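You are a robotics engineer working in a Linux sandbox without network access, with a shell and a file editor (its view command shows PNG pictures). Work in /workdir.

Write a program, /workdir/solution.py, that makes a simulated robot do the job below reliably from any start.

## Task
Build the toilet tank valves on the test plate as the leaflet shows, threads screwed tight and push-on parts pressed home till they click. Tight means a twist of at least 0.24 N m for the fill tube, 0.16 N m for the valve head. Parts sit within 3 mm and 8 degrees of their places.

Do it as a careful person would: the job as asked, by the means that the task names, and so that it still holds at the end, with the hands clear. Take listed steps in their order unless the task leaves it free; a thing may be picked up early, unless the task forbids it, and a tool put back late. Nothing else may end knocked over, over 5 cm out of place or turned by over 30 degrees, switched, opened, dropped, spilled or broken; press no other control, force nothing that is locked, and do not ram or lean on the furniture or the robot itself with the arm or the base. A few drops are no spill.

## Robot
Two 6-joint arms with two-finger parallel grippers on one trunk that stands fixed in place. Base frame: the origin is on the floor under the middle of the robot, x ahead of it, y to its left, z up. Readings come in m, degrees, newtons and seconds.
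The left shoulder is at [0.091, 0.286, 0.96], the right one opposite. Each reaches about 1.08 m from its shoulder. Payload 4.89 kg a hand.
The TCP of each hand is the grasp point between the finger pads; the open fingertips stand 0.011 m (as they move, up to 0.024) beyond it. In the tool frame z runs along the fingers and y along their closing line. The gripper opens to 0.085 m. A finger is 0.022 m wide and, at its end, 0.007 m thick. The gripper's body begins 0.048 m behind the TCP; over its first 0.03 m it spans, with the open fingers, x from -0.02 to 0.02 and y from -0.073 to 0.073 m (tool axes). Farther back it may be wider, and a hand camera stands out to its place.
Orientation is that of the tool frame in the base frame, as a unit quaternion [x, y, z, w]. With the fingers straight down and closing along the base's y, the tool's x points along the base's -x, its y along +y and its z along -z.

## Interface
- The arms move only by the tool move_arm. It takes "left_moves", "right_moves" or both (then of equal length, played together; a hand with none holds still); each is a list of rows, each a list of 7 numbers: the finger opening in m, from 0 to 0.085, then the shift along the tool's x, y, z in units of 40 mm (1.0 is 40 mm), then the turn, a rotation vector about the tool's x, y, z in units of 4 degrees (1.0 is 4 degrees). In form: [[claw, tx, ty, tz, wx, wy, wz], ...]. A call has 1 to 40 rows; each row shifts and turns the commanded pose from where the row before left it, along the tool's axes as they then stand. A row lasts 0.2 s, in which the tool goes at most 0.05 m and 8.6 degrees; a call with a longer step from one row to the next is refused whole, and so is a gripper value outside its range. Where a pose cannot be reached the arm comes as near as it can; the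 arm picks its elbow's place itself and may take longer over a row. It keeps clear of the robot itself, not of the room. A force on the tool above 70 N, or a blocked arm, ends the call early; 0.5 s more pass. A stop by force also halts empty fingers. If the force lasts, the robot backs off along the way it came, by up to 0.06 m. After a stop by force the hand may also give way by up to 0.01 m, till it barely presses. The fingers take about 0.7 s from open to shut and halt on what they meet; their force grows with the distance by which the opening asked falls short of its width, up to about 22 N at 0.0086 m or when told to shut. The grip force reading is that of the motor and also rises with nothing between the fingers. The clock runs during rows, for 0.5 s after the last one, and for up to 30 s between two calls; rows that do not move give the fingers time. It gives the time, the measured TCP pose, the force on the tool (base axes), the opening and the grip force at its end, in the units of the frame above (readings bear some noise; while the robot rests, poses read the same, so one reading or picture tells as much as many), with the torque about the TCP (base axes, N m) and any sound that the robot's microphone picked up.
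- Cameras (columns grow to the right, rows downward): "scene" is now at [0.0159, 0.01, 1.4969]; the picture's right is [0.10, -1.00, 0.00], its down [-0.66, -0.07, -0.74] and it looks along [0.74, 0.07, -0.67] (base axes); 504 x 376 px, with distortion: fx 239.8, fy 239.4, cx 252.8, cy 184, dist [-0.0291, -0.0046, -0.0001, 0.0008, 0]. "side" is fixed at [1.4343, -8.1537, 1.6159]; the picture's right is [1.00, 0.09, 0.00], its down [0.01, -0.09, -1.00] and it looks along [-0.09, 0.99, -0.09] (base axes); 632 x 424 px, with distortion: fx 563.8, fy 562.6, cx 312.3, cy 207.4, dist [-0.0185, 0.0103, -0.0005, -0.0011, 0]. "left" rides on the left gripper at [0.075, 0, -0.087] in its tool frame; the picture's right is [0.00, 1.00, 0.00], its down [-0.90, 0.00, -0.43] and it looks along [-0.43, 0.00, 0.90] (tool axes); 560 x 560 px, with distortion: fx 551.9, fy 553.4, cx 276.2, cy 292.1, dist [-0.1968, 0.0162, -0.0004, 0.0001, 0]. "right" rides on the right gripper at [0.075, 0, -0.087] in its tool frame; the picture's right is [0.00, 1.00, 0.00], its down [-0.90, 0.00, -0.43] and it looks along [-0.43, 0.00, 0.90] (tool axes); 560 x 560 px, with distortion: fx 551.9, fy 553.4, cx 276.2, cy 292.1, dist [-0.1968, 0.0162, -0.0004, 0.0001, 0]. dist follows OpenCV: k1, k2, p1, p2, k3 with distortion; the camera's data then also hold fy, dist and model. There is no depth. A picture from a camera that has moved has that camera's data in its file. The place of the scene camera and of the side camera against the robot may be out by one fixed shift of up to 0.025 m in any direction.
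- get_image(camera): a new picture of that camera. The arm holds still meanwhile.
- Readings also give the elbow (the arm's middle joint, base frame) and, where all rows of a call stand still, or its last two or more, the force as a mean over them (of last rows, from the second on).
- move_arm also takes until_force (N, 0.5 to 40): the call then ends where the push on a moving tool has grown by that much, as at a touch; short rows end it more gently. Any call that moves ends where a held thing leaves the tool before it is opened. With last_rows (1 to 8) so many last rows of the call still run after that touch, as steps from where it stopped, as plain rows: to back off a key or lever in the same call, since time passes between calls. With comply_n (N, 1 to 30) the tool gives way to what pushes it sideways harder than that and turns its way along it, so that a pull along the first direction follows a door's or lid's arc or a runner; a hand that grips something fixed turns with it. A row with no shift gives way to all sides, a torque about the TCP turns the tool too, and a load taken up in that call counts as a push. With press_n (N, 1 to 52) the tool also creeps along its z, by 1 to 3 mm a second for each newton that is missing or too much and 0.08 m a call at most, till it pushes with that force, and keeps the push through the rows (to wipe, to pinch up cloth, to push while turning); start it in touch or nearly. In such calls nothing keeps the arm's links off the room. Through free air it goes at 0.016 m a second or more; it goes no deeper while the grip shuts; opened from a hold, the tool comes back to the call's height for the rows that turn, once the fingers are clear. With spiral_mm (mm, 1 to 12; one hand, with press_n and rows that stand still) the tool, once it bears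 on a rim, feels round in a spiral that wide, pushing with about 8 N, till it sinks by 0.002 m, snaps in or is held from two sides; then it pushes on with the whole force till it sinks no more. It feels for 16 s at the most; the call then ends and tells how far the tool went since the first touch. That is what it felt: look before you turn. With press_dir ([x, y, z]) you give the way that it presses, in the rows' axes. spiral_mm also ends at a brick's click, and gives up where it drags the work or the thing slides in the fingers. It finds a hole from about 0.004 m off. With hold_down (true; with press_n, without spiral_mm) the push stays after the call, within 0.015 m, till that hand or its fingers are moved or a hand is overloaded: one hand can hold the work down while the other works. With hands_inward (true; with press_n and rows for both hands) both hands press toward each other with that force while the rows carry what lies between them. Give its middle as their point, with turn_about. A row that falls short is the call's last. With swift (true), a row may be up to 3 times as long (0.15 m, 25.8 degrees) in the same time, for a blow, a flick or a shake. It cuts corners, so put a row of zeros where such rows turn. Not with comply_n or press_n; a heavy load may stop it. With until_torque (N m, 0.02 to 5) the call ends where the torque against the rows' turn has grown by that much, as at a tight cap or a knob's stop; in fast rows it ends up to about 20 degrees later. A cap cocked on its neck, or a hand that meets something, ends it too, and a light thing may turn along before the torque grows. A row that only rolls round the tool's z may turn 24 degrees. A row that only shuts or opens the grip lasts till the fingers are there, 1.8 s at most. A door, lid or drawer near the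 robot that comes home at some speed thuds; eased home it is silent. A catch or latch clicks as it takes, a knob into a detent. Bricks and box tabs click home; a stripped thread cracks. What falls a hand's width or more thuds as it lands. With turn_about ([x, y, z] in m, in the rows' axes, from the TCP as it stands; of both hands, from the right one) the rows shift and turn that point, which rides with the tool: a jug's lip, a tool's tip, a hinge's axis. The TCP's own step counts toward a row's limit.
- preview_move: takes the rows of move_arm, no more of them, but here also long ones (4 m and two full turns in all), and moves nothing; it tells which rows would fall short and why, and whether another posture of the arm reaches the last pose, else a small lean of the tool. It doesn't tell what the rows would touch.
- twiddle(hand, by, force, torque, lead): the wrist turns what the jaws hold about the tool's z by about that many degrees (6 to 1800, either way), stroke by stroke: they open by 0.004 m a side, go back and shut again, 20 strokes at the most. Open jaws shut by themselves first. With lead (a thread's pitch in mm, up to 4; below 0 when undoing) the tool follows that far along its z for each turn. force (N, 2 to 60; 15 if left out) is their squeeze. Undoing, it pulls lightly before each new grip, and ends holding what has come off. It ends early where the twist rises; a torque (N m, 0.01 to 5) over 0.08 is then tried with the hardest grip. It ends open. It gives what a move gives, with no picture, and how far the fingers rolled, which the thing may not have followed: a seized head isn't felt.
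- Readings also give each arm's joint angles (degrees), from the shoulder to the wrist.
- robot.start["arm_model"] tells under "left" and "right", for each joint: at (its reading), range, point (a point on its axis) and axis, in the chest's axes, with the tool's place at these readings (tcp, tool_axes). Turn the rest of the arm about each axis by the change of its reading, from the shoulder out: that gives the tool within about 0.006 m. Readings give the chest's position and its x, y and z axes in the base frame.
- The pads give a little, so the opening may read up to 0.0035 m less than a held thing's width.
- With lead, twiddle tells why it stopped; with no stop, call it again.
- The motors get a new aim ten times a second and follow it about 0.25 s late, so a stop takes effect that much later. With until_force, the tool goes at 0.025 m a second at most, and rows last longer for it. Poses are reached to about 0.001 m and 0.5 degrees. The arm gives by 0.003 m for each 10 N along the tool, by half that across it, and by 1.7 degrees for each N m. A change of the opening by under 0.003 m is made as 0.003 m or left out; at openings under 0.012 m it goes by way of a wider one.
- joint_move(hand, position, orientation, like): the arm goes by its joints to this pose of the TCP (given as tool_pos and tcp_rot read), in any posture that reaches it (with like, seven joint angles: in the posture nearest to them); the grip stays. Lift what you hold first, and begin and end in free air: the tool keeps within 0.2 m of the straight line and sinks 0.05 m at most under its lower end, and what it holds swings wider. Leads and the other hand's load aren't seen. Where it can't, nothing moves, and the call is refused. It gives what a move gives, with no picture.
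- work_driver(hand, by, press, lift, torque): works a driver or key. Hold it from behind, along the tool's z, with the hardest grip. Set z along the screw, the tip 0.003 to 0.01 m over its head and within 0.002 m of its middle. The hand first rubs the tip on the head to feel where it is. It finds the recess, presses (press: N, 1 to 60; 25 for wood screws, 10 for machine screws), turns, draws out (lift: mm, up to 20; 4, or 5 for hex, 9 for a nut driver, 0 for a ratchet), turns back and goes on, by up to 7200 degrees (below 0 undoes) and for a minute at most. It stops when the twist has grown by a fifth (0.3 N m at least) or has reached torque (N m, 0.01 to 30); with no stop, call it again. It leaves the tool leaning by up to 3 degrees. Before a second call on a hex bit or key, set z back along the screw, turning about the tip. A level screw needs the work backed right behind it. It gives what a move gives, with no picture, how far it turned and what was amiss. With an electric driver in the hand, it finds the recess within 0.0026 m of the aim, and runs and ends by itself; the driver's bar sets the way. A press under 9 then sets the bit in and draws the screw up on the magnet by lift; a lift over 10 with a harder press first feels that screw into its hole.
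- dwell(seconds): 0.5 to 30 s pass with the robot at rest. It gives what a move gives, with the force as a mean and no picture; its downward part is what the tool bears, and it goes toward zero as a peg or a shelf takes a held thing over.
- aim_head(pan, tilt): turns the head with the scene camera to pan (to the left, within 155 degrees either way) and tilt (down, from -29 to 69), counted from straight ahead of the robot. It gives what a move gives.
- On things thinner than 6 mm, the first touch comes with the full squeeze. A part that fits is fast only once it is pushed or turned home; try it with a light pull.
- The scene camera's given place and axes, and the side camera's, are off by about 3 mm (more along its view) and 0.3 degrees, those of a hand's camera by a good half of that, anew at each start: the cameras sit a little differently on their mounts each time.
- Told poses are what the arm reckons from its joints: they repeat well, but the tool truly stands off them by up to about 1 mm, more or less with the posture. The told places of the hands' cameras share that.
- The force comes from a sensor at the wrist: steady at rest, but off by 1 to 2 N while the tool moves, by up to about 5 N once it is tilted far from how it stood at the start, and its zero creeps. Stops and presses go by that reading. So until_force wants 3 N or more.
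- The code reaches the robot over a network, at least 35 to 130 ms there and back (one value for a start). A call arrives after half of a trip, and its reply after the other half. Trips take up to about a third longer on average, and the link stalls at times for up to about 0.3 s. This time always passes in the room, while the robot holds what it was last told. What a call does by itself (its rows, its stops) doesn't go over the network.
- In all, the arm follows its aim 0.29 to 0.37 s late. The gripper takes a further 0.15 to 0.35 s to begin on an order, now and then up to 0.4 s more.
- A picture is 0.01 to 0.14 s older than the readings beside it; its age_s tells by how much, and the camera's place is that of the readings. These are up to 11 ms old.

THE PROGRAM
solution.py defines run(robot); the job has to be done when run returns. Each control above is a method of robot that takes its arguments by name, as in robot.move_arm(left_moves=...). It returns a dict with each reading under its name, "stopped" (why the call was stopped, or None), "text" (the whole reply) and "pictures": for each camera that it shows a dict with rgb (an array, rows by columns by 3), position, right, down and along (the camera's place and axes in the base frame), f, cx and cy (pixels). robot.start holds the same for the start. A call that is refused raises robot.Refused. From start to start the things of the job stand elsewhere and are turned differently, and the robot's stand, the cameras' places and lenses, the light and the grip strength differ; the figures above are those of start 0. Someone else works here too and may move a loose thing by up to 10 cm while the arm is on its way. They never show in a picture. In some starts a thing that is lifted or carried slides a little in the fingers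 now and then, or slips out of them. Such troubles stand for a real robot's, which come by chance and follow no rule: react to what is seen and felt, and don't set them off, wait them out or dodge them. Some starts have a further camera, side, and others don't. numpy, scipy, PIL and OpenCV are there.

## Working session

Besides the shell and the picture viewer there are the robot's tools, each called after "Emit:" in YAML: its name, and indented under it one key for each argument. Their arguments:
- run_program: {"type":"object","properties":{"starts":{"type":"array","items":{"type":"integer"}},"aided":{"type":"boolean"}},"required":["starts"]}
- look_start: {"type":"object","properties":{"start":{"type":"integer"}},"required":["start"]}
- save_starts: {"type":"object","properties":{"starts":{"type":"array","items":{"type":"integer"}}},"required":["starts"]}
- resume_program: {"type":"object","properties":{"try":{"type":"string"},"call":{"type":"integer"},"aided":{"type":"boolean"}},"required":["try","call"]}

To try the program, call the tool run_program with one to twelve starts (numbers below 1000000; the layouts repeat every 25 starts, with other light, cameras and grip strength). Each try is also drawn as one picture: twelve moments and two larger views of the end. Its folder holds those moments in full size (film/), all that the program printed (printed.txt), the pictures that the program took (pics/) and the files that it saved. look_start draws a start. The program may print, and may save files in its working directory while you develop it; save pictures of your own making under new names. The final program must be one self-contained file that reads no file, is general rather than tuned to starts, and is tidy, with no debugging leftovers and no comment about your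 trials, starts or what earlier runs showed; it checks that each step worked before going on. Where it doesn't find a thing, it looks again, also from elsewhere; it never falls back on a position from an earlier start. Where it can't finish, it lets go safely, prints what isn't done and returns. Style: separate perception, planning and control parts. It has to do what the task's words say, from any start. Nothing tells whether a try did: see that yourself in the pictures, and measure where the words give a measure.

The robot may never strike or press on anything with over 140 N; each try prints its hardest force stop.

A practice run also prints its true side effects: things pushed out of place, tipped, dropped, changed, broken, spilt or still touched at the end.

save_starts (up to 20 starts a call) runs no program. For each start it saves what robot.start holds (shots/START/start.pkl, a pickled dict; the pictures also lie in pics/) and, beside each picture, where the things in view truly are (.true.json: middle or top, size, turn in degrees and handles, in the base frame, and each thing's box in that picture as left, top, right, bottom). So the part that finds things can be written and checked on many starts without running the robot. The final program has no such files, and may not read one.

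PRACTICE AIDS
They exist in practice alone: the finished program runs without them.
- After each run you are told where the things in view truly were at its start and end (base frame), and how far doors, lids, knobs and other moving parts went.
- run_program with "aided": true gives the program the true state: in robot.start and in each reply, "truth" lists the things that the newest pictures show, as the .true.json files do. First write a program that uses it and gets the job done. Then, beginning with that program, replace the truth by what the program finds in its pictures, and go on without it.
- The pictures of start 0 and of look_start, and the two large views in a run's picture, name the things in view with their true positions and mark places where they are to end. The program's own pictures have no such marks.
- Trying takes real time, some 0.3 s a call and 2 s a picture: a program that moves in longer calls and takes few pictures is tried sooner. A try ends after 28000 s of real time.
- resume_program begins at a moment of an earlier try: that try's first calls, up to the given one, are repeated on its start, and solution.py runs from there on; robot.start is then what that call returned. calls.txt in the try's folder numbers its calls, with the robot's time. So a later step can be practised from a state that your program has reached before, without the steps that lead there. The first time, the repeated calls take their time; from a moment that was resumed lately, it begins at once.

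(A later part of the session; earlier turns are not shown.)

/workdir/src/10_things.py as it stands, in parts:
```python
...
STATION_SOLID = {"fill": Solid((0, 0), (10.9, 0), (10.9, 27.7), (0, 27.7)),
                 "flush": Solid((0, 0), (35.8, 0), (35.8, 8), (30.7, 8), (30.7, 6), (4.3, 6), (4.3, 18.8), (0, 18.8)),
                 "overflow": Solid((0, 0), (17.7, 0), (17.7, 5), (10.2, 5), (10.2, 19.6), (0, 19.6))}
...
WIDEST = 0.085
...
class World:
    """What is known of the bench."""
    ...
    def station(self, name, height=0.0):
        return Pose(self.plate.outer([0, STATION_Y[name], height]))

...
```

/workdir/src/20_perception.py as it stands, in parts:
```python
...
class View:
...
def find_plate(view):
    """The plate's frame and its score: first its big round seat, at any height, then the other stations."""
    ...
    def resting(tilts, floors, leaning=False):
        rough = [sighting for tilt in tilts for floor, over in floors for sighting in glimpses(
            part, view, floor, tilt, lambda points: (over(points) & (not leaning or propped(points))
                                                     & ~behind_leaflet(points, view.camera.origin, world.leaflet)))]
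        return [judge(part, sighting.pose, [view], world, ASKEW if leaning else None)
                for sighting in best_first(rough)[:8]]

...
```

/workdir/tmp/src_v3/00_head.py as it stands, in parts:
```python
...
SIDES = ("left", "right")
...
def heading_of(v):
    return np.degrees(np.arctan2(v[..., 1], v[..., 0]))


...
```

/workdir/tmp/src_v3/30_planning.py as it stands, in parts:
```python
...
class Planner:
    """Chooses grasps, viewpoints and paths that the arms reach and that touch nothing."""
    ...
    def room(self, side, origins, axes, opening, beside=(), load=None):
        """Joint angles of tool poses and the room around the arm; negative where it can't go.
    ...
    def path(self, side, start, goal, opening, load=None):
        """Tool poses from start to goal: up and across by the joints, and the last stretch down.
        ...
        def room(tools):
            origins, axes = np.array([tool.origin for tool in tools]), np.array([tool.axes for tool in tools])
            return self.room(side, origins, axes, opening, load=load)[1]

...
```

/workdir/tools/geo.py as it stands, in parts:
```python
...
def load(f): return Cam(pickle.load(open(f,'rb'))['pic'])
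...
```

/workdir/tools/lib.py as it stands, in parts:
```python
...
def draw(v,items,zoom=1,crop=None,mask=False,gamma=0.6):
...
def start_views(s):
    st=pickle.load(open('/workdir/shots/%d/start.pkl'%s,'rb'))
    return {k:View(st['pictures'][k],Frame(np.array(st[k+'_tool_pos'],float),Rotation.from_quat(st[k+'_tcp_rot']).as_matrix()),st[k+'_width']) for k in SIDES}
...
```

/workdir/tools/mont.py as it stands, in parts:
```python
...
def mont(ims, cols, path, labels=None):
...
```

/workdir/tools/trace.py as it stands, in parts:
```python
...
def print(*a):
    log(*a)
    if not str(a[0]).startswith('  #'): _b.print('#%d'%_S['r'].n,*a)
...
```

```bash
cd /workdir && cat runs/022_start34/log.txt; ls runs/022_start34 runs/022_start34/pics; for s in 25 27 29 30; do echo "--- $s"; grep -n -B14 -A8 "shank gasket: it left" runs/022_start$s/log.txt | cut -c1-230; done
```

```text
find_plate 0.27 [777.2  64.1 521. ]
find_plate 0.65 [ 817.9 -167.8  751.3]
Stopped: no free way for the left hand.
Not fitted: shank gasket, fill tube, float cup, valve head, valve seal, valve cap, flush seal, guide post, flush canister, stop knob, overflow tube.
END 7s
runs/022_start34:
calls.txt
film
film.png
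log.txt
pics
printed.txt
solution.py

runs/022_start34/pics:
000_left.json
000_left.png
000_right.json
000_right.png
000_scene.json
000_scene.png
000_side.json
000_side.png
--- 25
9-calibrate 0.88 [869.7 -71.5 767. ] -0.00 [ 1.  -0.5 -0.2]
10-chart leaflet [ 148. -156.  -26.] rack False
11-== find shank gasket #36
12- locate 0.99 1 (array([-181. , -156.2,  -26. ]), array([  0.,  -0., 100.])) 
13- found 1 views score 0.99 [-181.  -156.2  -26. ] [  0.  -0. 100.] 
14- take left tilt 4 h 2 x 1 d 0 open 57 spot None cost 0.1
15-  #41 141s l 5 {'until_force': 8} [0.6887, -0.2271, 0.7905] F [0.1, 0.3, 0.0] Tz 0.01 w 0.0571 0.1  
16-  #44 145s l 6 {'until_force': 6} [0.6884, -0.2274, 0.7657] F [-0.3, -0.4, 1.0] Tz 0.03 w 0.0571 0.0  
17-  #46 149s l 7 {'until_force': 12} [0.6882, -0.2277, 0.7965] F [0.5, 0.5, -0.2] Tz -0.01 w 0.0368 12.0  
18- held 0.59 moved [-0.2 -0.1 -0.1] 0.0 
19-  #49 156s l 3 {'until_force': 8} [0.8682, 0.0238, 0.832] F [0.2, 0.8, 0.9] Tz -0.01 w 0.0368 13.0  
20- held 0.49 moved [ 0.2 -0.1  0.2] 0.0 
21-  #52 160s l 18 {'until_force': 4} [0.8689, 0.0247, 0.8208] F [0.3, 1.7, 0.7] Tz -0.01 w 0.0368 13.1 row 7 (left hand): FORCE 
22-  #54 164s l 16 {'until_force': 4} [0.8689, 0.0237, 0.7986] F [-0.4, -0.4, 0.6] Tz 0.0 w 0.0365 0.0 row 11 (left hand): FORCE 
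23:shank gasket: it left the fingers
24-== find shank gasket #56
25- seated 0.74 [ 0.  -0.1 -0.7] 
26- locate 0.90 1 (array([ 2. , 94.3, -4.9]), array([-8.1,  3.5, 99.6])) 
27- locate 0.79 2 (array([-0.3, 94.6, -0.6]), array([ 2.8, -4. , 99.9])) 
28- found 2 views score 0.77 [-0.3 94.6 -0.6] [ 2.8 -4.  99.9] 
29- seated 0.60 [ 0.2 -0.1 -0.5] 
30-== find fill tube #64
31- locate 0.77 1 (array([-166. ,   81.5,   -4.2]), array([-10.1,  99.3,  -6.1])) 
--- 27
8-calibrate 0.87 [ 818.6 -119.4  767.2] 0.10 [-0.2 -0.1  4.4]
9-chart leaflet [232. -84. -26.] rack False
10-== find shank gasket #35
11- locate 0.93 1 (array([-54.3, 232.3, -26. ]), array([  0.,  -0., 100.])) 
12- found 1 views score 0.93 [-54.3 232.3 -26. ] [  0.  -0. 100.] 
13- take right tilt 0 h 2 x 0 d 0 open 57 spot None cost 0.0
14-  #39 119s r 5 {'until_force': 8} [0.766, 0.1137, 0.788] F [0.6, 0.2, 0.7] Tz 0.01 w 0.0573 0.0  
15-  #42 123s r 6 {'until_force': 6} [0.7655, 0.1135, 0.7631] F [0.0, -0.3, 0.8] Tz 0.01 w 0.0573 0.1  
16-  #44 127s r 7 {'until_force': 12} [0.7656, 0.1126, 0.7928] F [0.0, -0.2, -0.1] Tz -0.01 w 0.0373 13.5  
17- held 0.54 moved [-0.   0.   0.1] 0.0 
18-  #47 132s r 3 {'until_force': 8} [0.8203, -0.0237, 0.8295] F [0.4, -0.1, 0.8] Tz 0.01 w 0.0373 14.2  
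19- held 0.47 moved [ 0.3 -0.   0.3] 0.1 
20-  #50 136s r 18 {'until_force': 4} [0.8202, -0.0248, 0.8176] F [0.5, -0.7, 1.1] Tz 0.02 w 0.0373 13.9 row 7 (right hand): FORCE 
21-  #52 140s r 16 {'until_force': 4} [0.8198, -0.0246, 0.7979] F [0.5, -0.1, 1.3] Tz -0.02 w 0.0361 0.2 row 10 (right hand): FORCE 
22:shank gasket: it left the fingers
23-== find shank gasket #54
24- seated 0.78 [ 0.5 -0.2  0.3] 
25- locate 0.88 1 (array([ 0.7, 95.1, -0. ]), array([  0.,   0., 100.])) 
26- locate 0.78 2 (array([ 0.3, 95.2,  0. ]), array([  0.,   0., 100.])) 
27- found 2 views score 0.78 [ 0.3 95.2  0. ] [  0.   0. 100.] 
28- seated 0.89 [0.3 0.  0. ] 
29-== find fill tube #62
30- locate 0.72 1 (array([-124. ,  382.2,   -4.8]), array([67.7, 73.5, -4.7])) 
--- 29
9-calibrate 0.86 [868.8 -68.9 766. ] -0.03 [-0.5 -1.1 -3.5]
10-chart leaflet [196.  36. -26.] rack False
11-== find shank gasket #37
12- locate 0.84 1 (array([-54.2, 494.6, -26. ]), array([  0.,   0., 100.])) 
13- found 1 views score 0.84 [-54.2 494.6 -26. ] [  0.   0. 100.] 
14- take left tilt 0 h 2 x 0 d 0 open 57 spot None cost 0.1
15-  #42 138s l 5 {'until_force': 8} [0.8157, 0.4261, 0.79] F [-0.2, 0.6, 1.0] Tz 0.02 w 0.0572 0.2  
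16-  #45 141s l 6 {'until_force': 6} [0.8159, 0.4259, 0.7639] F [-0.4, 0.6, 0.5] Tz 0.01 w 0.0572 0.0  
17-  #47 145s l 7 {'until_force': 12} [0.8154, 0.426, 0.7939] F [0.1, 0.2, -0.7] Tz 0.0 w 0.0368 11.1  
18- held 0.63 moved [-0.1  0.  -0. ] 0.0 
19-  #50 154s l 3 {'until_force': 8} [0.8694, 0.026, 0.8301] F [-0.5, 0.4, 0.3] Tz 0.02 w 0.0368 11.3  
20- held 0.63 moved [ 0.3 -0.   0.3] 0.1 
21-  #53 157s l 18 {'until_force': 4} [0.8694, 0.0252, 0.8177] F [1.1, -2.3, 1.2] Tz 0.03 w 0.0368 10.0 row 7 (left hand): FORCE 
22-  #55 159s l 16 {'until_force': 4} [0.8688, 0.0253, 0.8169] F [-0.1, 0.6, 0.2] Tz 0.01 w 0.0432 0.1 row 3 (left hand): FORCE 
23:shank gasket: it left the fingers
24-== find shank gasket #57
25- seated 0.67 [ 0.1 -0.3  0. ] 
26- locate 0.68 1 (array([-0.2, 94.5, -0. ]), array([  0.,   0., 100.])) 
27- locate 0.77 2 (array([-0. , 94.1, -1.6]), array([ 5.5, -1. , 99.8])) 
28- found 2 views score 0.76 [-0.  94.1 -1.6] [ 5.5 -1.  99.8] 
29- seated 0.69 [ 0.  -0.2  0.1] 
30-== find fill tube #65
31- locate 0.65 1 (array([112.9, 259. ,  -5.8]), array([ -0.6, -99.9,  -4.4])) 
--- 30
9-calibrate 0.87 [869.7 -68.5 766.7] 0.12 [ 0.9  0.1 -3.1]
10-chart leaflet [202.  84. -26.] rack False
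11-== find shank gasket #37
12- locate 0.93 1 (array([-169.2,  442.5,  -26. ]), array([  0.,   0., 100.])) 
13- found 1 views score 0.93 [-169.2  442.5  -26. ] [  0.   0. 100.] 
14- take left tilt 0 h 2 x 0 d 0 open 57 spot None cost 0.1
15-  #42 142s l 5 {'until_force': 8} [0.6994, 0.3739, 0.7906] F [0.4, -0.2, 0.3] Tz 0.04 w 0.0572 0.0  
16-  #45 146s l 6 {'until_force': 6} [0.6988, 0.3725, 0.7647] F [0.3, -0.5, -0.2] Tz 0.02 w 0.0572 0.0  
17-  #47 150s l 7 {'until_force': 12} [0.6986, 0.3726, 0.795] F [0.0, 0.2, -0.8] Tz 0.01 w 0.0376 12.8  
18- held 0.53 moved [-0.   0.   0.1] 0.0 
19-  #50 158s l 3 {'until_force': 8} [0.8687, 0.0269, 0.8313] F [0.3, -0.4, 0.9] Tz 0.03 w 0.0376 12.6  
20- held 0.55 moved [0.3 0.1 0.3] 0.0 
21-  #53 162s l 18 {'until_force': 4} [0.8694, 0.026, 0.8194] F [0.2, 0.3, 1.3] Tz 0.03 w 0.0376 12.7 row 8 (left hand): FORCE 
22-  #55 166s l 16 {'until_force': 4} [0.8696, 0.0264, 0.7979] F [0.4, 0.5, 0.8] Tz 0.03 w 0.0368 0.1 row 11 (left hand): FORCE 
23:shank gasket: it left the fingers
24-== find shank gasket #57
25- seated 0.74 [ 0.2 -0.1  0.2] 
26- locate 0.86 1 (array([ 2.1, 95.2, -3.8]), array([-6.1,  2.7, 99.8])) 
27- locate 0.67 2 (array([ 0.3, 95.3,  0. ]), array([ -0.,  -0., 100.])) 
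28- found 2 views score 0.67 [ 0.3 95.3  0. ] [ -0.  -0. 100.] 
29- seated 0.77 [ 0.3  0.4 -0.3] 
30-== find fill tube #65
31- locate 0.78 1 (array([-158.6,  158.7,   -4.4]), array([-32.1,  94.5,  -6.5])) 
```

Emit:
save_starts:
  starts: [34]

```text
shots/34: start.pkl, pics/000_scene.true.json, pics/000_right.true.json, pics/000_left.true.json, pics/000_side.true.json
```

```bash
cd /workdir && for d in runs/019_start* runs/018_start*; do echo "--- $d"; awk '/== find shank gasket/{f=1} /== find fill tube/{if(f) exit} f' $d/log.txt | grep -v "locate\|found\|== find\|held 0\|until_force': 8\|until_force': 6\|until_force': 12\| take " | cut -c1-220; done 2>/dev/null | head -120
```

```text
--- runs/019_start12
  #48 148s l 18 {'until_force': 4} [0.8174, 0.0772, 0.8252] F [-0.5, -0.1, 0.7] Tz 0.05 w 0.0361 14.7 row 6 (left hand): FORCE 
SPIRAL shank gasket [-0.3  0.5 30.2]
  #49 154s l 5 {'press_n': 8, 'spiral_mm': 5} [0.817, 0.0756, 0.7945] F [0.5, 0.0, 1.2] Tz 0.01 w 0.0407 40.8 row 5 (left hand): it sank and bears again, or is held from two sides ['the left tool went since the first tou
  #50 155s l 4 {'until_force': 4} [0.817, 0.0757, 0.7946] F [0.1, -0.2, 1.3] Tz 0.01 w 0.0407 41.1 row 3 (left hand): FORCE 
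 inserted [-0.5 -1.4 -0.4]
 seated 0.74 [ 0.2 -0.1 -0.3] err [-0.   0.6 -1.7] tilt 0
--- runs/019_start14
  #52 155s l 18 {'until_force': 4} [0.817, 0.0238, 0.8207] F [0.3, 0.1, 0.4] Tz 0.01 w 0.0371 13.4 row 5 (left hand): FORCE 
SPIRAL shank gasket [-0.8  0.4 29.8]
  #53 161s l 5 {'press_n': 8, 'spiral_mm': 5} [0.82, 0.0244, 0.7902] F [-0.2, 0.9, 1.1] Tz 0.01 w 0.0408 25.7 row 5 (left hand): it sank and bears again, or is held from two sides ['the left tool went since the first tou
  #54 162s l 4 {'until_force': 4} [0.82, 0.0244, 0.7902] F [0.0, 0.6, 0.4] Tz 0.01 w 0.0408 25.7 row 3 (left hand): FORCE 
 inserted [ 2.5  1.1 -0.7]
 seated 0.73 [0.7 0.5 1.6] err [-1.3  1.6  0.1] tilt 0
--- runs/019_start15
shank gasket: it is no longer where it was
  #56 153s r 18 {'until_force': 4} [0.8206, 0.0253, 0.8203] F [0.0, -0.1, 0.5] Tz 0.01 w 0.0367 15.6 row 8 (right hand): FORCE 
SPIRAL shank gasket [ 0.3  0.6 27.9]
  #57 158s r 5 {'press_n': 8, 'spiral_mm': 5} [0.8202, 0.0243, 0.8204] F [-1.5, 0.1, 0.6] Tz 0.02 w 0.0367 14.6 row 5 (right hand): it sank and bears again, or is held from two sides ['the right tool went since the first
  #58 160s r 16 {'until_force': 4} [0.8203, 0.0247, 0.8203] F [-0.2, 0.1, 0.5] Tz 0.01 w 0.0367 15.1 row 4 (right hand): FORCE 
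SPIRAL shank gasket [ 0.1  0.2 27.9]
  #59 166s r 5 {'press_n': 8, 'spiral_mm': 5} [0.8203, 0.0243, 0.8201] F [0.0, 1.0, 0.1] Tz 0.0 w 0.0367 14.4 row 5 (right hand): it sank and bears again, or is held from two sides ['the right tool went since the first t
  #60 167s r 16 {'until_force': 4} [0.8204, 0.0244, 0.82] F [0.2, 0.2, 0.3] Tz -0.01 w 0.0367 15.3 row 3 (right hand): FORCE 
SPIRAL shank gasket [ 0.4  0.2 27.6]
  #61 173s r 5 {'press_n': 8, 'spiral_mm': 5} [0.8199, 0.0237, 0.8203] F [0.1, 1.1, -0.8] Tz 0.01 w 0.0367 14.8 row 5 (right hand): it sank and bears again, or is held from two sides ['the right tool went since the first
  #62 175s r 16 {'until_force': 4} [0.8199, 0.0239, 0.8202] F [0.3, 0.5, -0.6] Tz 0.0 w 0.0367 15.2 row 4 (right hand): FORCE 
shank gasket: it does not go onto its seat
  #67 186s r 13 {'until_force': 4} [0.6406, -0.1505, 0.7659] F [0.6, 0.0, -0.4] Tz -0.01 w 0.0367 15.1 row 10 (right hand): FORCE 
  #87 230s l 18 {'until_force': 4} [0.8204, 0.0245, 0.8171] F [-0.6, 0.6, 1.3] Tz -0.01 w 0.036 14.7 row 7 (left hand): FORCE 
SPIRAL shank gasket [ 0.6  0.  28. ]
  #88 237s l 5 {'press_n': 8, 'spiral_mm': 5} [0.8195, 0.0255, 0.7882] F [-0.2, -0.7, 2.1] Tz 0.0 w 0.0408 44.9 row 5 (left hand): it sank and bears again, or is held from two sides ['the left tool went since the first t
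  #89 238s l 4 {'until_force': 4} [0.8195, 0.0255, 0.7882] F [0.1, -0.5, 1.7] Tz -0.02 w 0.0408 44.4 row 3 (left hand): FORCE 
 inserted [-0.2  1.  -0.9]
 seated 0.89 [ 0.5  0.3 -0.8] err [ 1.4 -0.6 -0.7] tilt 0
--- runs/019_start17
  #52 147s r 18 {'until_force': 4} [0.8227, 0.0227, 0.818] F [0.4, 0.0, -0.1] Tz 0.01 w 0.0403 22.3 row 8 (right hand): FORCE 
SPIRAL shank gasket [ 0.5 -0.5 26. ]
  #53 166s r 5 {'press_n': 8, 'spiral_mm': 5} [0.8221, 0.0235, 0.7895] F [-6.5, -4.3, 12.0] Tz -0.05 w 0.042 29.1  ['the right tool went since the first touch: [-0.0003, 0.0008, -0.001]']
  #54 167s r 3 {'until_force': 4} [0.8227, 0.0235, 0.7895] F [-1.9, -1.7, 1.7] Tz -0.01 w 0.042 28.9 row 3 (right hand): FORCE 
 inserted [ 0.8  0.  -2.5]
 seated 0.64 [0.1 0.2 1.4] err [ 0.6 -0.6  0. ] tilt 0
--- runs/019_start18
  #49 133s r 18 {'until_force': 4} [0.8207, -0.0746, 0.8185] F [-0.3, -0.2, 0.6] Tz -0.01 w 0.0381 10.6 row 7 (right hand): FORCE 
SPIRAL shank gasket [ 0.6 -0.2 28. ]
  #50 139s r 5 {'press_n': 8, 'spiral_mm': 5} [0.8201, -0.0742, 0.7895] F [-0.8, -0.5, 1.2] Tz 0.01 w 0.0414 24.1 row 5 (right hand): it sank and bears again, or is held from two sides ['the right tool went since the fir
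  #51 140s r 4 {'until_force': 4} [0.8202, -0.0742, 0.7896] F [-0.3, -0.1, 0.5] Tz -0.01 w 0.0414 23.9 row 3 (right hand): FORCE 
 inserted [ 0.2 -0.  -0.9]
 seated 0.80 [ 0.2  0.2 -0.3] err [-0.  -0.  -0.4] tilt 0
--- runs/019_start20
  #50 136s r 18 {'until_force': 4} [0.821, -0.0257, 0.8176] F [-0.2, 0.1, 1.4] Tz 0.0 w 0.0368 12.4 row 7 (right hand): FORCE 
SPIRAL shank gasket [-0.2  0.2 27.8]
  #51 143s r 5 {'press_n': 8, 'spiral_mm': 5} [0.8214, -0.026, 0.7886] F [-0.5, 0.3, 1.4] Tz 0.0 w 0.0408 27.9 row 5 (right hand): it sank and bears again, or is held from two sides ['the right tool went since the first 
  #52 144s r 4 {'until_force': 4} [0.8214, -0.026, 0.7887] F [-0.1, 0.2, 0.5] Tz 0.0 w 0.0408 27.9 row 3 (right hand): FORCE 
 inserted [ 0.2 -0.3 -1.1]
 seated 0.81 [ 0.5 -0.6 -1.1] err [ 1.  -1.  -2.1] tilt 0
--- runs/019_start21
  #52 153s l 18 {'until_force': 4} [0.8719, 0.0248, 0.8194] F [0.1, -0.5, 0.6] Tz 0.02 w 0.0372 12.4 row 7 (left hand): FORCE 
SPIRAL shank gasket [ 0.8 -0.3 28. ]
  #53 157s l 5 {'press_n': 8, 'spiral_mm': 5} [0.8712, 0.0244, 0.7906] F [0.2, -0.2, 0.9] Tz 0.02 w 0.0415 37.3 row 5 (left hand): it sank and bears again, or is held from two sides ['the left tool went since the first t
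  #54 158s l 4 {'until_force': 4} [0.8712, 0.0244, 0.7906] F [0.2, -0.5, 0.6] Tz 0.02 w 0.0415 37.4 row 3 (left hand): FORCE 
 inserted [-0.  -0.6 -0.8]
 seated 0.74 [ 0.2 -0.  -0.2] err [ 0.7  0.2 -0.1] tilt 0
--- runs/019_start22
  #53 159s l 18 {'until_force': 4} [0.818, 0.0236, 0.8192] F [0.1, 1.1, -0.4] Tz 0.0 w 0.0365 14.6 row 6 (left hand): FORCE 
SPIRAL shank gasket [-0.4 -0.  29.6]
  #54 168s l 5 {'press_n': 8, 'spiral_mm': 5} [0.8201, 0.0252, 0.7882] F [0.1, -0.2, 0.8] Tz 0.01 w 0.0408 42.3 row 5 (left hand): it sank and bears again, or is held from two sides ['the left tool went since the first t
  #55 170s l 4 {'until_force': 4} [0.8201, 0.0252, 0.7882] F [0.1, -0.3, 0.5] Tz 0.01 w 0.0408 42.6 row 3 (left hand): FORCE 
 inserted [ 1.6  1.8 -1.4]
 seated 0.62 [0.4 0.3 0.6] err [-0.2 -0.5 -0.9] tilt 0
--- runs/019_start23
shank gasket: it left the fingers
 seated 0.21 [-0.2 -0.  15.3] err [-129.8   -8.6   41. ] tilt 0
  #67 172s r 18 {'until_force': 4} [0.8203, -0.0746, 0.8198] F [0.3, -0.4, -0.6] Tz 0.01 w 0.038 10.4 row 8 (right hand): FORCE 
SPIRAL shank gasket [-0.   0.4 27.6]
  #68 175s r 5 {'press_n': 8, 'spiral_mm': 5} [0.8198, -0.0746, 0.792] F [0.3, -1.2, 0.3] Tz 0.03 w 0.0422 23.6 row 5 (right hand): it sank and bears again, or is held from two sides ['the right tool went since the first
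  #69 176s r 4 {'until_force': 4} [0.8198, -0.0746, 0.792] F [0.2, -0.6, 0.6] Tz 0.02 w 0.0422 24.1 row 3 (right hand): FORCE 
 inserted [-0.5  0.2 -0.2]
 seated 0.89 [ 0.2  0.1 -1. ] err [ 1.6  0.5 -1.3] tilt 0
--- runs/019_start24
  #49 135s r 18 {'until_force': 4} [0.815, -0.077, 0.82] F [0.4, 1.1, 1.4] Tz 0.01 w 0.0372 12.8 row 7 (right hand): FORCE 
SPIRAL shank gasket [-0.6  0.4 29.1]
  #50 141s r 5 {'press_n': 8, 'spiral_mm': 5} [0.8153, -0.077, 0.7912] F [0.3, 0.9, 1.0] Tz -0.06 w 0.0411 29.7 row 5 (right hand): it sank and bears again, or is held from two sides ['the right tool went since the first
  #51 142s r 5 {'until_force': 4} [0.8153, -0.077, 0.7912] F [0.8, 0.9, 1.3] Tz -0.06 w 0.0411 30.4 row 3 (right hand): FORCE 
 inserted [-0.3  0.3  0.3]
 seated 0.79 [ 0.3 -0.1  0.3] err [ 1.  -0.8 -1.3] tilt 0
--- runs/019_start8
  #52 158s l 18 {'until_force': 4} [0.82, 0.073, 0.8222] F [0.2, 0.1, 0.5] Tz 0.01 w 0.0372 13.6 row 6 (left hand): FORCE 
SPIRAL shank gasket [-0.2 -0.6 29.7]
  #53 164s l 5 {'press_n': 8, 'spiral_mm': 5} [0.8206, 0.0754, 0.7914] F [0.2, 0.4, 0.8] Tz 0.01 w 0.042 30.5 row 5 (left hand): it sank and bears again, or is held from two sides ['the left tool went since the first tou
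  #54 165s l 4 {'until_force': 4} [0.8206, 0.0754, 0.7913] F [-0.5, -0.1, 0.5] Tz 0.01 w 0.042 30.5 row 3 (left hand): FORCE 
 inserted [ 0.4  1.6 -1.2]
 seated 0.86 [ 0.4  0.1 -0.5] err [ 0.4 -0.9 -2.5] tilt 0
--- runs/018_start12
DROP shank gasket 10 13 [ 0.5 95.9 83.1]
shank gasket: (staged drop)
 seated 0.08 [-0.   0.4 -0.8] err [ -1.3 -41.9  -1.7] tilt 180
  #66 195s r 13 {'until_force': 4} [0.6612, -0.2588, 0.7661] F [-0.7, 1.4, 0.2] Tz 0.3 w 0.0363 16.8 row 11 (right hand): FORCE 
  #85 243s r 18 {'until_force': 4} [0.8205, 0.0749, 0.8221] F [-0.6, 0.3, 0.7] Tz 0.02 w 0.0361 14.3 row 6 (right hand): FORCE 
SPIRAL shank gasket [ 0.3  0.4 30.6]
  #86 250s r 5 {'press_n': 8, 'spiral_mm': 5} [0.8196, 0.0741, 0.8224] F [0.3, 0.8, 0.1] Tz 0.02 w 0.0361 13.8 row 5 (right hand): it sank and bears again, or is held from two sides ['the right tool went since the first 
  #87 251s r 17 {'until_force': 4} [0.8196, 0.0744, 0.8222] F [0.4, 0.8, 1.0] Tz 0.03 w 0.0361 14.2 row 3 (right hand): FORCE 
SPIRAL shank gasket [-0.1  0.4 30.8]
  #88 257s r 5 {'press_n': 8, 'spiral_mm': 5} [0.8199, 0.0739, 0.7934] F [0.1, 0.4, 1.5] Tz 0.02 w 0.0405 36.9 row 5 (right hand): it sank and bears again, or is held from two sides ['the right tool went since the first 
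  #89 259s r 7 {'until_force': 4} [0.8198, 0.0738, 0.7934] F [0.1, 0.5, 1.4] Tz 0.01 w 0.0405 37.0 row 3 (right hand): FORCE 
 inserted [-0.1 -0.3  1.9]
 seated 0.86 [ 0.5 -0.7 -1.5] err [ 0.2  1.  -2.4] tilt 0
--- runs/018_start13
DROP shank gasket 3 13 [-96.6 214.6  51.3]
shank gasket: (staged drop)
 seated 0.14 [-0.1  0.2 18.4] err [  97.  -119.2   44.4] tilt 0
  #70 176s r 18 {'until_force': 4} [0.8213, -0.0747, 0.8188] F [0.4, 0.9, 0.4] Tz 0.01 w 0.036 14.1 row 7 (right hand): FORCE 
SPIRAL shank gasket [ 0.1  0.8 28.3]
  #71 182s r 5 {'press_n': 8, 'spiral_mm': 5} [0.821, -0.0756, 0.7898] F [0.5, 0.5, 2.2] Tz 0.02 w 0.0409 43.7 row 5 (right hand): it sank and bears again, or is held from two sides ['the right tool went since the first 
  #72 183s r 4 {'until_force': 4} [0.821, -0.0756, 0.7898] F [0.0, 0.7, 2.0] Tz 0.01 w 0.0409 43.9 row 3 (right hand): FORCE 
 inserted [-0.1 -0.2 -0.7]
 seated 0.82 [ 0.3 -0.1 -0.2] err [ 0.3 -0.5 -0.2] tilt 0
--- runs/018_start14
DROP shank gasket 10 14 [-22.7  83.5  84.6]
  #51 152s l 3  [0.7955, 0.0121, 0.8751] F [0.1, 0.0, -0.5] Tz 0.0 w 0.0536 0.0  ['heard: thud, thud, thud']
shank gasket: (staged drop)
```

```bash
cd /workdir && cat tools/lib.py | head -60; python - <<'EOF'
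import pickle,glob
for s in list(range(25))+[34]:
    try: d=pickle.load(open(f'shots/{s}/start.pkl','rb'))
    except Exception as e: print(s,'none'); continue
    print(s,d['left_tool_pos'],d['left_tcp_rot'],d['right_tool_pos'],d['right_tcp_rot'])
EOF
```

```text
import sys,glob,pickle,os,time,json
sys.path.insert(0,'/workdir/tools')
from mont import mont
exec(''.join(open('/workdir/'+f).read() for f in ['src/00_head.py','src/10_things.py','src/20_perception.py','src/30_planning.py','tools/dev.py']))
np.set_printoptions(suppress=True,linewidth=200,precision=2)
PARTS={p.name:p for p in LEAFLET_ORDER}
def recs(pat):
    for f in sorted(glob.glob('/workdir/runs/%s/v*.pkl'%pat)):
        d=pickle.load(open(f,'rb'))
        if d['side'] in SIDES: d['f']=f; d['run']=f.split('/')[-2]; yield d
def view_of(d,mount=None):
    p=dict(d['pic']); p['rgb']=cv2.imread(d['f'][:-3]+'png')[...,::-1].copy(); r=d['read']; s=d['side']
    return View(p,Frame(np.array(r[s+'_tool_pos'],float),Rotation.from_quat(r[s+'_tcp_rot']).as_matrix()),r[s+'_width'],mount)
def draw(v,items,zoom=1,crop=None,mask=False,gamma=0.6):
    im=((v.rgb[...,::-1]/255.)**gamma*255).astype(np.uint8).copy()
    if mask: im[~v.free]=im[~v.free]//2+np.array([0,0,90],np.uint8)
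    c0=0
    if crop is not None:
        c=v.project(crop[0]); r=crop[1]; c0=complex(int(c.real)-r,int(c.imag)-r)
        im=cv2.warpAffine(im,np.array([[1,0,-c0.real],[0,1,-c0.imag]]),(2*r,2*r))
    im=cv2.resize(im,None,fx=zoom,fy=zoom,interpolation=cv2.INTER_CUBIC)
    for solid,pose in items:
        P,T,S=seen_outline(v,solid,pose)
        for q in v.project(P):
            q=(q-c0+0.5+0.5j)*zoom-0.5-0.5j; cv2.circle(im,(int(round(q.real*8)),int(round(q.imag*8))),10,(255,0,255),-1,cv2.LINE_AA,3)
    return im[::-1,::-1].copy()
def true_plate(run):
    for d in recs(run):
        t=d['truth'].get('guide post')
        if t:
            p=t['centre']; hd=t['yaw']+90; return fixture(fixture([p[0],p[1],0.74],hd).outer([-0.05,-0.32,0.026]),hd)
def start_views(s):
    st=pickle.load(open('/workdir/shots/%d/start.pkl'%s,'rb'))
    return {k:View(st['pictures'][k],Frame(np.array(st[k+'_tool_pos'],float),Rotation.from_quat(st[k+'_tcp_rot']).as_matrix()),st[k+'_width']) for k in SIDES}
def start_truth(s):
    T={}
    for f in glob.glob(f'/workdir/shots/{s}/pics/*.true.json'):
        for t in json.load(open(f))['things']: T[t['name']]=t
    return T
0 [0.563, 0.3989, 1.0984] [0.0, 1.0, 0.0, 0.0] [0.5396, -0.1521, 1.0369] [0.0, 1.0, 0.0, 0.0]
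1 [0.5833, 0.4007, 1.037] [0.0, 1.0, 0.0, 0.0] [0.544, -0.1344, 1.0284] [0.0, 1.0, 0.0, 0.0]
2 [0.5433, 0.3438, 1.0914] [0.001, 1.0, 0.001, 0.001] [0.6293, -0.1843, 1.0202] [0.0, 1.0, 0.0, 0.0]
3 [0.425, 0.5384, 1.0881] [0.001, 1.0, -0.001, -0.001] [0.3801, 0.0727, 1.0848] [-0.002, 1.0, -0.001, 0.001]
4 [0.5519, 0.4117, 1.0943] [-0.001, 1.0, 0.0, 0.0] [0.5523, -0.0929, 1.1006] [0.0, 1.0, 0.001, 0.0]
5 [0.4816, 0.4027, 1.095] [0.002, 1.0, 0.0, 0.001] [0.5531, -0.0928, 1.0282] [0.0, 1.0, 0.0, 0.001]
6 [0.5851, 0.2224, 1.0404] [0.0, 1.0, -0.001, 0.0] [0.6047, -0.2827, 1.0396] [0.0, 1.0, 0.0, 0.0]
7 [0.6687, 0.3743, 1.103] [0.0, 1.0, 0.0, 0.0] [0.5491, -0.1146, 1.0532] [0.0, 1.0, 0.0, 0.0]
8 [0.5992, 0.3666, 1.0366] [0.0, 1.0, -0.001, -0.001] [0.5593, -0.0419, 1.0056] [0.0, 1.0, 0.0, 0.001]
9 [0.542, 0.1448, 1.0267] [-0.001, 1.0, 0.001, 0.001] [0.5893, -0.2608, 1.0556] [0.0, 1.0, 0.0, 0.0]
10 [0.546, 0.2792, 1.0377] [0.0, 1.0, 0.0, 0.0] [0.5443, -0.1325, 1.0302] [0.0, 1.0, 0.0, 0.0]
11 [0.5274, 0.3113, 1.0853] [0.001, 1.0, 0.0, -0.001] [0.6226, -0.2248, 1.0224] [0.0, 1.0, 0.001, -0.001]
12 [0.5942, 0.3446, 1.0999] [0.0, 1.0, 0.0, 0.001] [0.5467, -0.1238, 1.0462] [0.0, 1.0, 0.0, 0.0]
13 [0.536, 0.1622, 1.0802] [0.0, 1.0, 0.0, 0.0] [0.5865, -0.3374, 1.0834] [0.0, 1.0, 0.0, 0.0]
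14 [0.525, 0.1954, 1.0918] [0.0, 1.0, 0.0, 0.0] [0.505, -0.2425, 1.1043] [0.0, 1.0, 0.0, 0.0]
15 [0.5723, 0.2296, 1.0918] [0.0, 1.0, -0.001, 0.0] [0.6329, -0.1707, 1.0639] [0.0, 1.0, 0.0, 0.001]
16 [0.5873, 0.4088, 1.0429] [0.0, 1.0, 0.0, 0.0] [0.5435, -0.1349, 1.0023] [-0.001, 1.0, 0.0, -0.001]
17 [0.5503, 0.2795, 1.0925] [0.0, 1.0, 0.0, 0.001] [0.5486, -0.1151, 1.0749] [0.0, 1.0, 0.0, 0.0]
18 [0.5849, 0.2477, 1.0029] [0.0, 1.0, 0.0, 0.0] [0.5939, -0.1935, 1.0321] [0.0, 1.0, 0.0, 0.0]
19 [0.621, 0.3546, 1.0613] [-0.002, 1.0, 0.0, 0.0] [0.654, -0.1919, 1.035] [0.0, 1.0, 0.0, 0.0]
20 [0.7101, 0.314, 1.0131] [0.0, 1.0, 0.0, 0.0] [0.6147, -0.359, 1.0808] [-0.002, 1.0, -0.002, 0.0]
21 [0.5339, 0.2843, 1.087] [0.0, 1.0, 0.0, 0.0] [0.5283, -0.1885, 1.0618] [-0.001, 1.0, -0.001, 0.0]
22 [0.5834, 0.2157, 1.0844] [-0.001, 1.0, 0.0, 0.0] [0.6702, -0.3353, 1.0076] [-0.001, 1.0, 0.0, 0.0]
23 [0.5902, 0.1841, 1.0022] [0.0, 1.0, 0.0, 0.0] [0.6531, -0.3805, 1.0823] [-0.001, 1.0, -0.002, 0.001]
24 [0.5948, 0.2248, 1.0065] [0.0, 1.0, 0.0, 0.001] [0.6643, -0.3482, 1.0858] [0.0, 1.0, 0.0, 0.0]
34 [0.5504, 0.1067, 1.0825] [-0.001, 1.0, 0.0, 0.0] [0.5865, -0.3183, 1.0989] [-0.001, 1.0, 0.0, 0.0]
```

```bash
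cd /workdir && cat > tools/t30.py <<'EOF'
from lib import *
s=int(sys.argv[1]); st=pickle.load(open('/workdir/shots/%d/start.pkl'%s,'rb'))
P=Planner(st); vs=start_views(s)
for k in SIDES:
    plate,score=find_plate(vs[k]); print(k,score,plate.origin,heading_of(plate.axes[:,0]))
P.world=World(plate)
for side in SIDES:
    rest=P.resting(side); start=vs[side].tool
    print(side,start.origin,rest.origin,P.room(side,np.array([start.origin,rest.origin]),np.array([start.axes,rest.axes]),WIDEST))
    try: P.path(side,start,rest,WIDEST); print('ok')
    except Trouble as t: print(t)
mont([draw(vs[k],[(so,P.world.station(n)) for n,so in STATION_SOLID.items()]) for k in SIDES],'/workdir/tmp/m.png') if 0 else cv2.imwrite('/workdir/tmp/m.png',np.hstack([draw(vs[k],[(so,P.world.station(n)) for n,so in STATION_SOLID.items()]) for k in SIDES]))
EOF
python tools/t30.py 34
```

```text
left 0.26808757907550723 [0.78 0.06 0.52] -5.453377780705584
right 0.6516317959233388 [ 0.82 -0.17  0.75] 3.613262134831924
left [0.55 0.11 1.08] [0.42 0.22 1.14] (array([[ 19.26,  10.57,  87.21,  -0.  ,  90.  ,  19.38],
       [ 10.38, -14.  , 102.  ,  -0.  ,  90.  ,  -0.  ]]), array([ 0.05, -0.01]))
no free way for the left hand
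right [ 0.59 -0.32  1.1 ] [ 0.46 -0.5   1.14] (array([[ -3.55,   3.99,  92.3 ,  -0.  ,  90.  ,  -3.66],
       [-30.11, -14.  , 102.  ,  -0.  ,  90.  ,   0.  ]]), array([0.21, 0.27]))
ok
```

View /workdir/tmp/m.png

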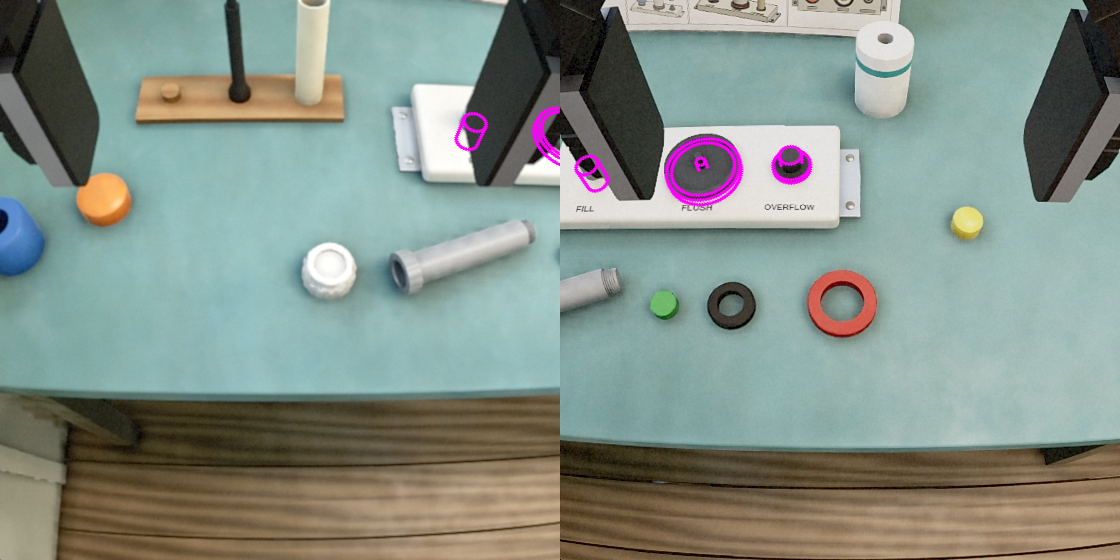

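Emit:
save_starts:
  starts: [100,101,102,103,104,105,106,107,108,109,110,111,112,113,114,115,116,117,118,119]

```text
shots/100: start.pkl, pics/000_scene.true.json, pics/000_right.true.json, pics/000_left.true.json, pics/000_side.true.json
shots/101: start.pkl, pics/000_scene.true.json, pics/000_right.true.json, pics/000_left.true.json, pics/000_side.true.json
shots/102: start.pkl, pics/000_scene.true.json, pics/000_right.true.json, pics/000_left.true.json, pics/000_side.true.json
shots/103: start.pkl, pics/000_scene.true.json, pics/000_right.true.json, pics/000_left.true.json, pics/000_side.true.json
shots/104: start.pkl, pics/000_scene.true.json, pics/000_right.true.json, pics/000_left.true.json, pics/000_side.true.json
shots/105: start.pkl, pics/000_scene.true.json, pics/000_right.true.json, pics/000_left.true.json, pics/000_side.true.json
shots/106: start.pkl, pics/000_scene.true.json, pics/000_right.true.json, pics/000_left.true.json, pics/000_side.true.json
shots/107: start.pkl, pics/000_scene.true.json, pics/000_right.true.json, pics/000_left.true.json, pics/000_side.true.json
shots/108: start.pkl, pics/000_scene.true.json, pics/000_right.true.json, pics/000_left.true.json, pics/000_side.true.json
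shots/109: start.pkl, pics/000_scene.true.json, pics/000_right.true.json, pics/000_left.true.json
shots/110: start.pkl, pics/000_scene.true.json, pics/000_right.true.json, pics/000_left.true.json
shots/111: start.pkl, pics/000_scene.true.json, pics/000_right.true.json, pics/000_left.true.json
shots/112: start.pkl, pics/000_scene.true.json, pics/000_right.true.json, pics/000_left.true.json
shots/113: start.pkl, pics/000_scene.true.json, pics/000_right.true.json, pics/000_left.true.json, pics/000_side.true.json
shots/114: start.pkl, pics/000_scene.true.json, pics/000_right.true.json, pics/000_left.true.json, pics/000_side.true.json
shots/115: start.pkl, pics/000_scene.true.json, pics/000_right.true.json, pics/000_left.true.json, pics/000_side.true.json
shots/116: start.pkl, pics/000_scene.true.json, pics/000_right.true.json, pics/000_left.true.json, pics/000_side.true.json
shots/117: start.pkl, pics/000_scene.true.json, pics/000_right.true.json, pics/000_left.true.json, pics/000_side.true.json
shots/118: start.pkl, pics/000_scene.true.json, pics/000_right.true.json, pics/000_left.true.json, pics/000_side.true.json
shots/119: start.pkl, pics/000_scene.true.json, pics/000_right.true.json, pics/000_left.true.json, pics/000_side.true.json
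```

Emit:
save_starts:
  starts: [120,121,122,123,124,125,126,127,128,129,130,131,132,133,134,135,136,137,138,139]

```text
shots/120: start.pkl, pics/000_scene.true.json, pics/000_right.true.json, pics/000_left.true.json, pics/000_side.true.json
shots/121: start.pkl, pics/000_scene.true.json, pics/000_right.true.json, pics/000_left.true.json, pics/000_side.true.json
shots/122: start.pkl, pics/000_scene.true.json, pics/000_right.true.json, pics/000_left.true.json, pics/000_side.true.json
shots/123: start.pkl, pics/000_scene.true.json, pics/000_right.true.json, pics/000_left.true.json, pics/000_side.true.json
shots/124: start.pkl, pics/000_scene.true.json, pics/000_right.true.json, pics/000_left.true.json, pics/000_side.true.json
shots/125: start.pkl, pics/000_scene.true.json, pics/000_right.true.json, pics/000_left.true.json, pics/000_side.true.json
shots/126: start.pkl, pics/000_scene.true.json, pics/000_right.true.json, pics/000_left.true.json, pics/000_side.true.json
shots/127: start.pkl, pics/000_scene.true.json, pics/000_right.true.json, pics/000_left.true.json
shots/128: start.pkl, pics/000_scene.true.json, pics/000_right.true.json, pics/000_left.true.json, pics/000_side.true.json
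shots/129: start.pkl, pics/000_scene.true.json, pics/000_right.true.json, pics/000_left.true.json, pics/000_side.true.json
shots/130: start.pkl, pics/000_scene.true.json, pics/000_right.true.json, pics/000_left.true.json, pics/000_side.true.json
shots/131: start.pkl, pics/000_scene.true.json, pics/000_right.true.json, pics/000_left.true.json, pics/000_side.true.json
shots/132: start.pkl, pics/000_scene.true.json, pics/000_right.true.json, pics/000_left.true.json
shots/133: start.pkl, pics/000_scene.true.json, pics/000_right.true.json, pics/000_left.true.json, pics/000_side.true.json
shots/134: start.pkl, pics/000_scene.true.json, pics/000_right.true.json, pics/000_left.true.json, pics/000_side.true.json
shots/135: start.pkl, pics/000_scene.true.json, pics/000_right.true.json, pics/000_left.true.json, pics/000_side.true.json
shots/136: start.pkl, pics/000_scene.true.json, pics/000_right.true.json, pics/000_left.true.json, pics/000_side.true.json
shots/137: start.pkl, pics/000_scene.true.json, pics/000_right.true.json, pics/000_left.true.json, pics/000_side.true.json
shots/138: start.pkl, pics/000_scene.true.json, pics/000_right.true.json, pics/000_left.true.json, pics/000_side.true.json
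shots/139: start.pkl, pics/000_scene.true.json, pics/000_right.true.json, pics/000_left.true.json, pics/000_side.true.json
```

Emit:
save_starts:
  starts: [140,141,142,143,144,145,146,147,148,149,150,151,152,153,154,155,156,157,158,159]

```text
shots/140: start.pkl, pics/000_scene.true.json, pics/000_right.true.json, pics/000_left.true.json, pics/000_side.true.json
shots/141: start.pkl, pics/000_scene.true.json, pics/000_right.true.json, pics/000_left.true.json, pics/000_side.true.json
shots/142: start.pkl, pics/000_scene.true.json, pics/000_right.true.json, pics/000_left.true.json, pics/000_side.true.json
shots/143: start.pkl, pics/000_scene.true.json, pics/000_right.true.json, pics/000_left.true.json, pics/000_side.true.json
shots/144: start.pkl, pics/000_scene.true.json, pics/000_right.true.json, pics/000_left.true.json, pics/000_side.true.json
shots/145: start.pkl, pics/000_scene.true.json, pics/000_right.true.json, pics/000_left.true.json, pics/000_side.true.json
shots/146: start.pkl, pics/000_scene.true.json, pics/000_right.true.json, pics/000_left.true.json, pics/000_side.true.json
shots/147: start.pkl, pics/000_scene.true.json, pics/000_right.true.json, pics/000_left.true.json, pics/000_side.true.json
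shots/148: start.pkl, pics/000_scene.true.json, pics/000_right.true.json, pics/000_left.true.json, pics/000_side.true.json
shots/149: start.pkl, pics/000_scene.true.json, pics/000_right.true.json, pics/000_left.true.json, pics/000_side.true.json
shots/150: start.pkl, pics/000_scene.true.json, pics/000_right.true.json, pics/000_left.true.json, pics/000_side.true.json
shots/151: start.pkl, pics/000_scene.true.json, pics/000_right.true.json, pics/000_left.true.json, pics/000_side.true.json
shots/152: start.pkl, pics/000_scene.true.json, pics/000_right.true.json, pics/000_left.true.json
shots/153: start.pkl, pics/000_scene.true.json, pics/000_right.true.json, pics/000_left.true.json, pics/000_side.true.json
shots/154: start.pkl, pics/000_scene.true.json, pics/000_right.true.json, pics/000_left.true.json, pics/000_side.true.json
shots/155: start.pkl, pics/000_scene.true.json, pics/000_right.true.json, pics/000_left.true.json, pics/000_side.true.json
shots/156: start.pkl, pics/000_scene.true.json, pics/000_right.true.json, pics/000_left.true.json, pics/000_side.true.json
shots/157: start.pkl, pics/000_scene.true.json, pics/000_right.true.json, pics/000_left.true.json
shots/158: start.pkl, pics/000_scene.true.json, pics/000_right.true.json, pics/000_left.true.json, pics/000_side.true.json
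shots/159: start.pkl, pics/000_scene.true.json, pics/000_right.true.json, pics/000_left.true.json, pics/000_side.true.json
```

Emit:
save_starts:
  starts: [160,161,162,163,164,165,166,167,168,169,170,171,172,173,174,175,176,177,178,179]

```text
shots/160: start.pkl, pics/000_scene.true.json, pics/000_right.true.json, pics/000_left.true.json
shots/161: start.pkl, pics/000_scene.true.json, pics/000_right.true.json, pics/000_left.true.json, pics/000_side.true.json
shots/162: start.pkl, pics/000_scene.true.json, pics/000_right.true.json, pics/000_left.true.json, pics/000_side.true.json
shots/163: start.pkl, pics/000_scene.true.json, pics/000_right.true.json, pics/000_left.true.json, pics/000_side.true.json
shots/164: start.pkl, pics/000_scene.true.json, pics/000_right.true.json, pics/000_left.true.json, pics/000_side.true.json
shots/165: start.pkl, pics/000_scene.true.json, pics/000_right.true.json, pics/000_left.true.json, pics/000_side.true.json
shots/166: start.pkl, pics/000_scene.true.json, pics/000_right.true.json, pics/000_left.true.json
shots/167: start.pkl, pics/000_scene.true.json, pics/000_right.true.json, pics/000_left.true.json, pics/000_side.true.json
shots/168: start.pkl, pics/000_scene.true.json, pics/000_right.true.json, pics/000_left.true.json, pics/000_side.true.json
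shots/169: start.pkl, pics/000_scene.true.json, pics/000_right.true.json, pics/000_left.true.json, pics/000_side.true.json
shots/170: start.pkl, pics/000_scene.true.json, pics/000_right.true.json, pics/000_left.true.json, pics/000_side.true.json
shots/171: start.pkl, pics/000_scene.true.json, pics/000_right.true.json, pics/000_left.true.json
shots/172: start.pkl, pics/000_scene.true.json, pics/000_right.true.json, pics/000_left.true.json, pics/000_side.true.json
shots/173: start.pkl, pics/000_scene.true.json, pics/000_right.true.json, pics/000_left.true.json, pics/000_side.true.json
shots/174: start.pkl, pics/000_scene.true.json, pics/000_right.true.json, pics/000_left.true.json, pics/000_side.true.json
shots/175: start.pkl, pics/000_scene.true.json, pics/000_right.true.json, pics/000_left.true.json, pics/000_side.true.json
shots/176: start.pkl, pics/000_scene.true.json, pics/000_right.true.json, pics/000_left.true.json, pics/000_side.true.json
shots/177: start.pkl, pics/000_scene.true.json, pics/000_right.true.json, pics/000_left.true.json, pics/000_side.true.json
shots/178: start.pkl, pics/000_scene.true.json, pics/000_right.true.json, pics/000_left.true.json, pics/000_side.true.json
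shots/179: start.pkl, pics/000_scene.true.json, pics/000_right.true.json, pics/000_left.true.json, pics/000_side.true.json
```

```bash
cd /workdir && cat > tools/t31.py <<'EOF'
from lib import *
out={}
ss=[s for s in list(range(25))+[34]+list(range(100,180))][int(sys.argv[1])::2]
for s in ss:
    vs=start_views(s); out[s]=[(lambda p,sc:(None if p is None else (p.origin,float(heading_of(p.axes[:,0]))),sc))(*find_plate(vs[k])) for k in SIDES]
pickle.dump(out,open('/workdir/tmp/plates%s.pkl'%sys.argv[1],'wb'))
EOF
(OMP_NUM_THREADS=1 python tools/t31.py 0 & OMP_NUM_THREADS=1 python tools/t31.py 1; wait); cat tools/plantest.py; python - <<'EOF'
import json
d=json.load(open('/workdir/shots/134/pics/000_scene.true.json'))
print([t['name'] for t in d['things']], d.keys())
EOF
```

```text
import sys; sys.path.insert(0,'/workdir/tools')
from lib import *
for s in map(int,sys.argv[1:]):
    T=start_truth(s)
    st=pickle.load(open(f'/workdir/shots/{s}/start.pkl','rb'))
    P=Planner(st); w=P.world=true_world(T); w.leaflet=None; out=[]; t0=time.time()
    for part in LEAFLET_ORDER:
        txt=part.name.split()[-1][:3]+':'
        try:
            for k in range(4):
                tr=P.transfer(part); txt+='%s%d(%.1f)'%(tr.side[0].upper(),tr.grasp.tilt,tr.cost)+('>' if tr.spot else '')
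                h=tr.grasp.hold(part); a=tool_for(h,w.poses[part],tr.axes)
                P.path(tr.side,P.resting(tr.side),P.arms[tr.side].within_reach(a.shifted((part.top(w.poses[part])+0.04-a.origin[2])*UP)),tr.opening)
                del w.poses[part]
                goal=tr.spot or w.place_of(part)
                b=tool_for(h,goal,P.placing(tr.side,part,h,tr.spot)[0])
                rise=0.025 if tr.spot else part.entry-part.home+0.010
                P.path(tr.side,a.shifted(0.025*UP),b.shifted(rise*UP),part.width,part_spheres(part,h))
                w.poses[part]=goal
                if not tr.spot: break
            if part.twist:
                sd,tool=P.from_above(w.poses[part].at(0.006+(0.095 if part.slender else 0.003)),part.width); txt+='[%s%.1f]'%(sd[0],angle_between(tool.axes[:,2],-UP))
        except Trouble as e: txt+=' !!'+str(e)
        w.poses[part]=w.place_of(part); w.fitted.append(part); out.append(txt)
    print(s,' '.join(out),'%.0fs'%(time.time()-t0))
['shank gasket', 'float cup', 'valve seal', 'flush seal', 'flush canister', 'fill tube', 'valve head', 'valve cap', 'guide post', 'stop knob', 'overflow tube'] dict_keys(['time_s', 'things'])
```

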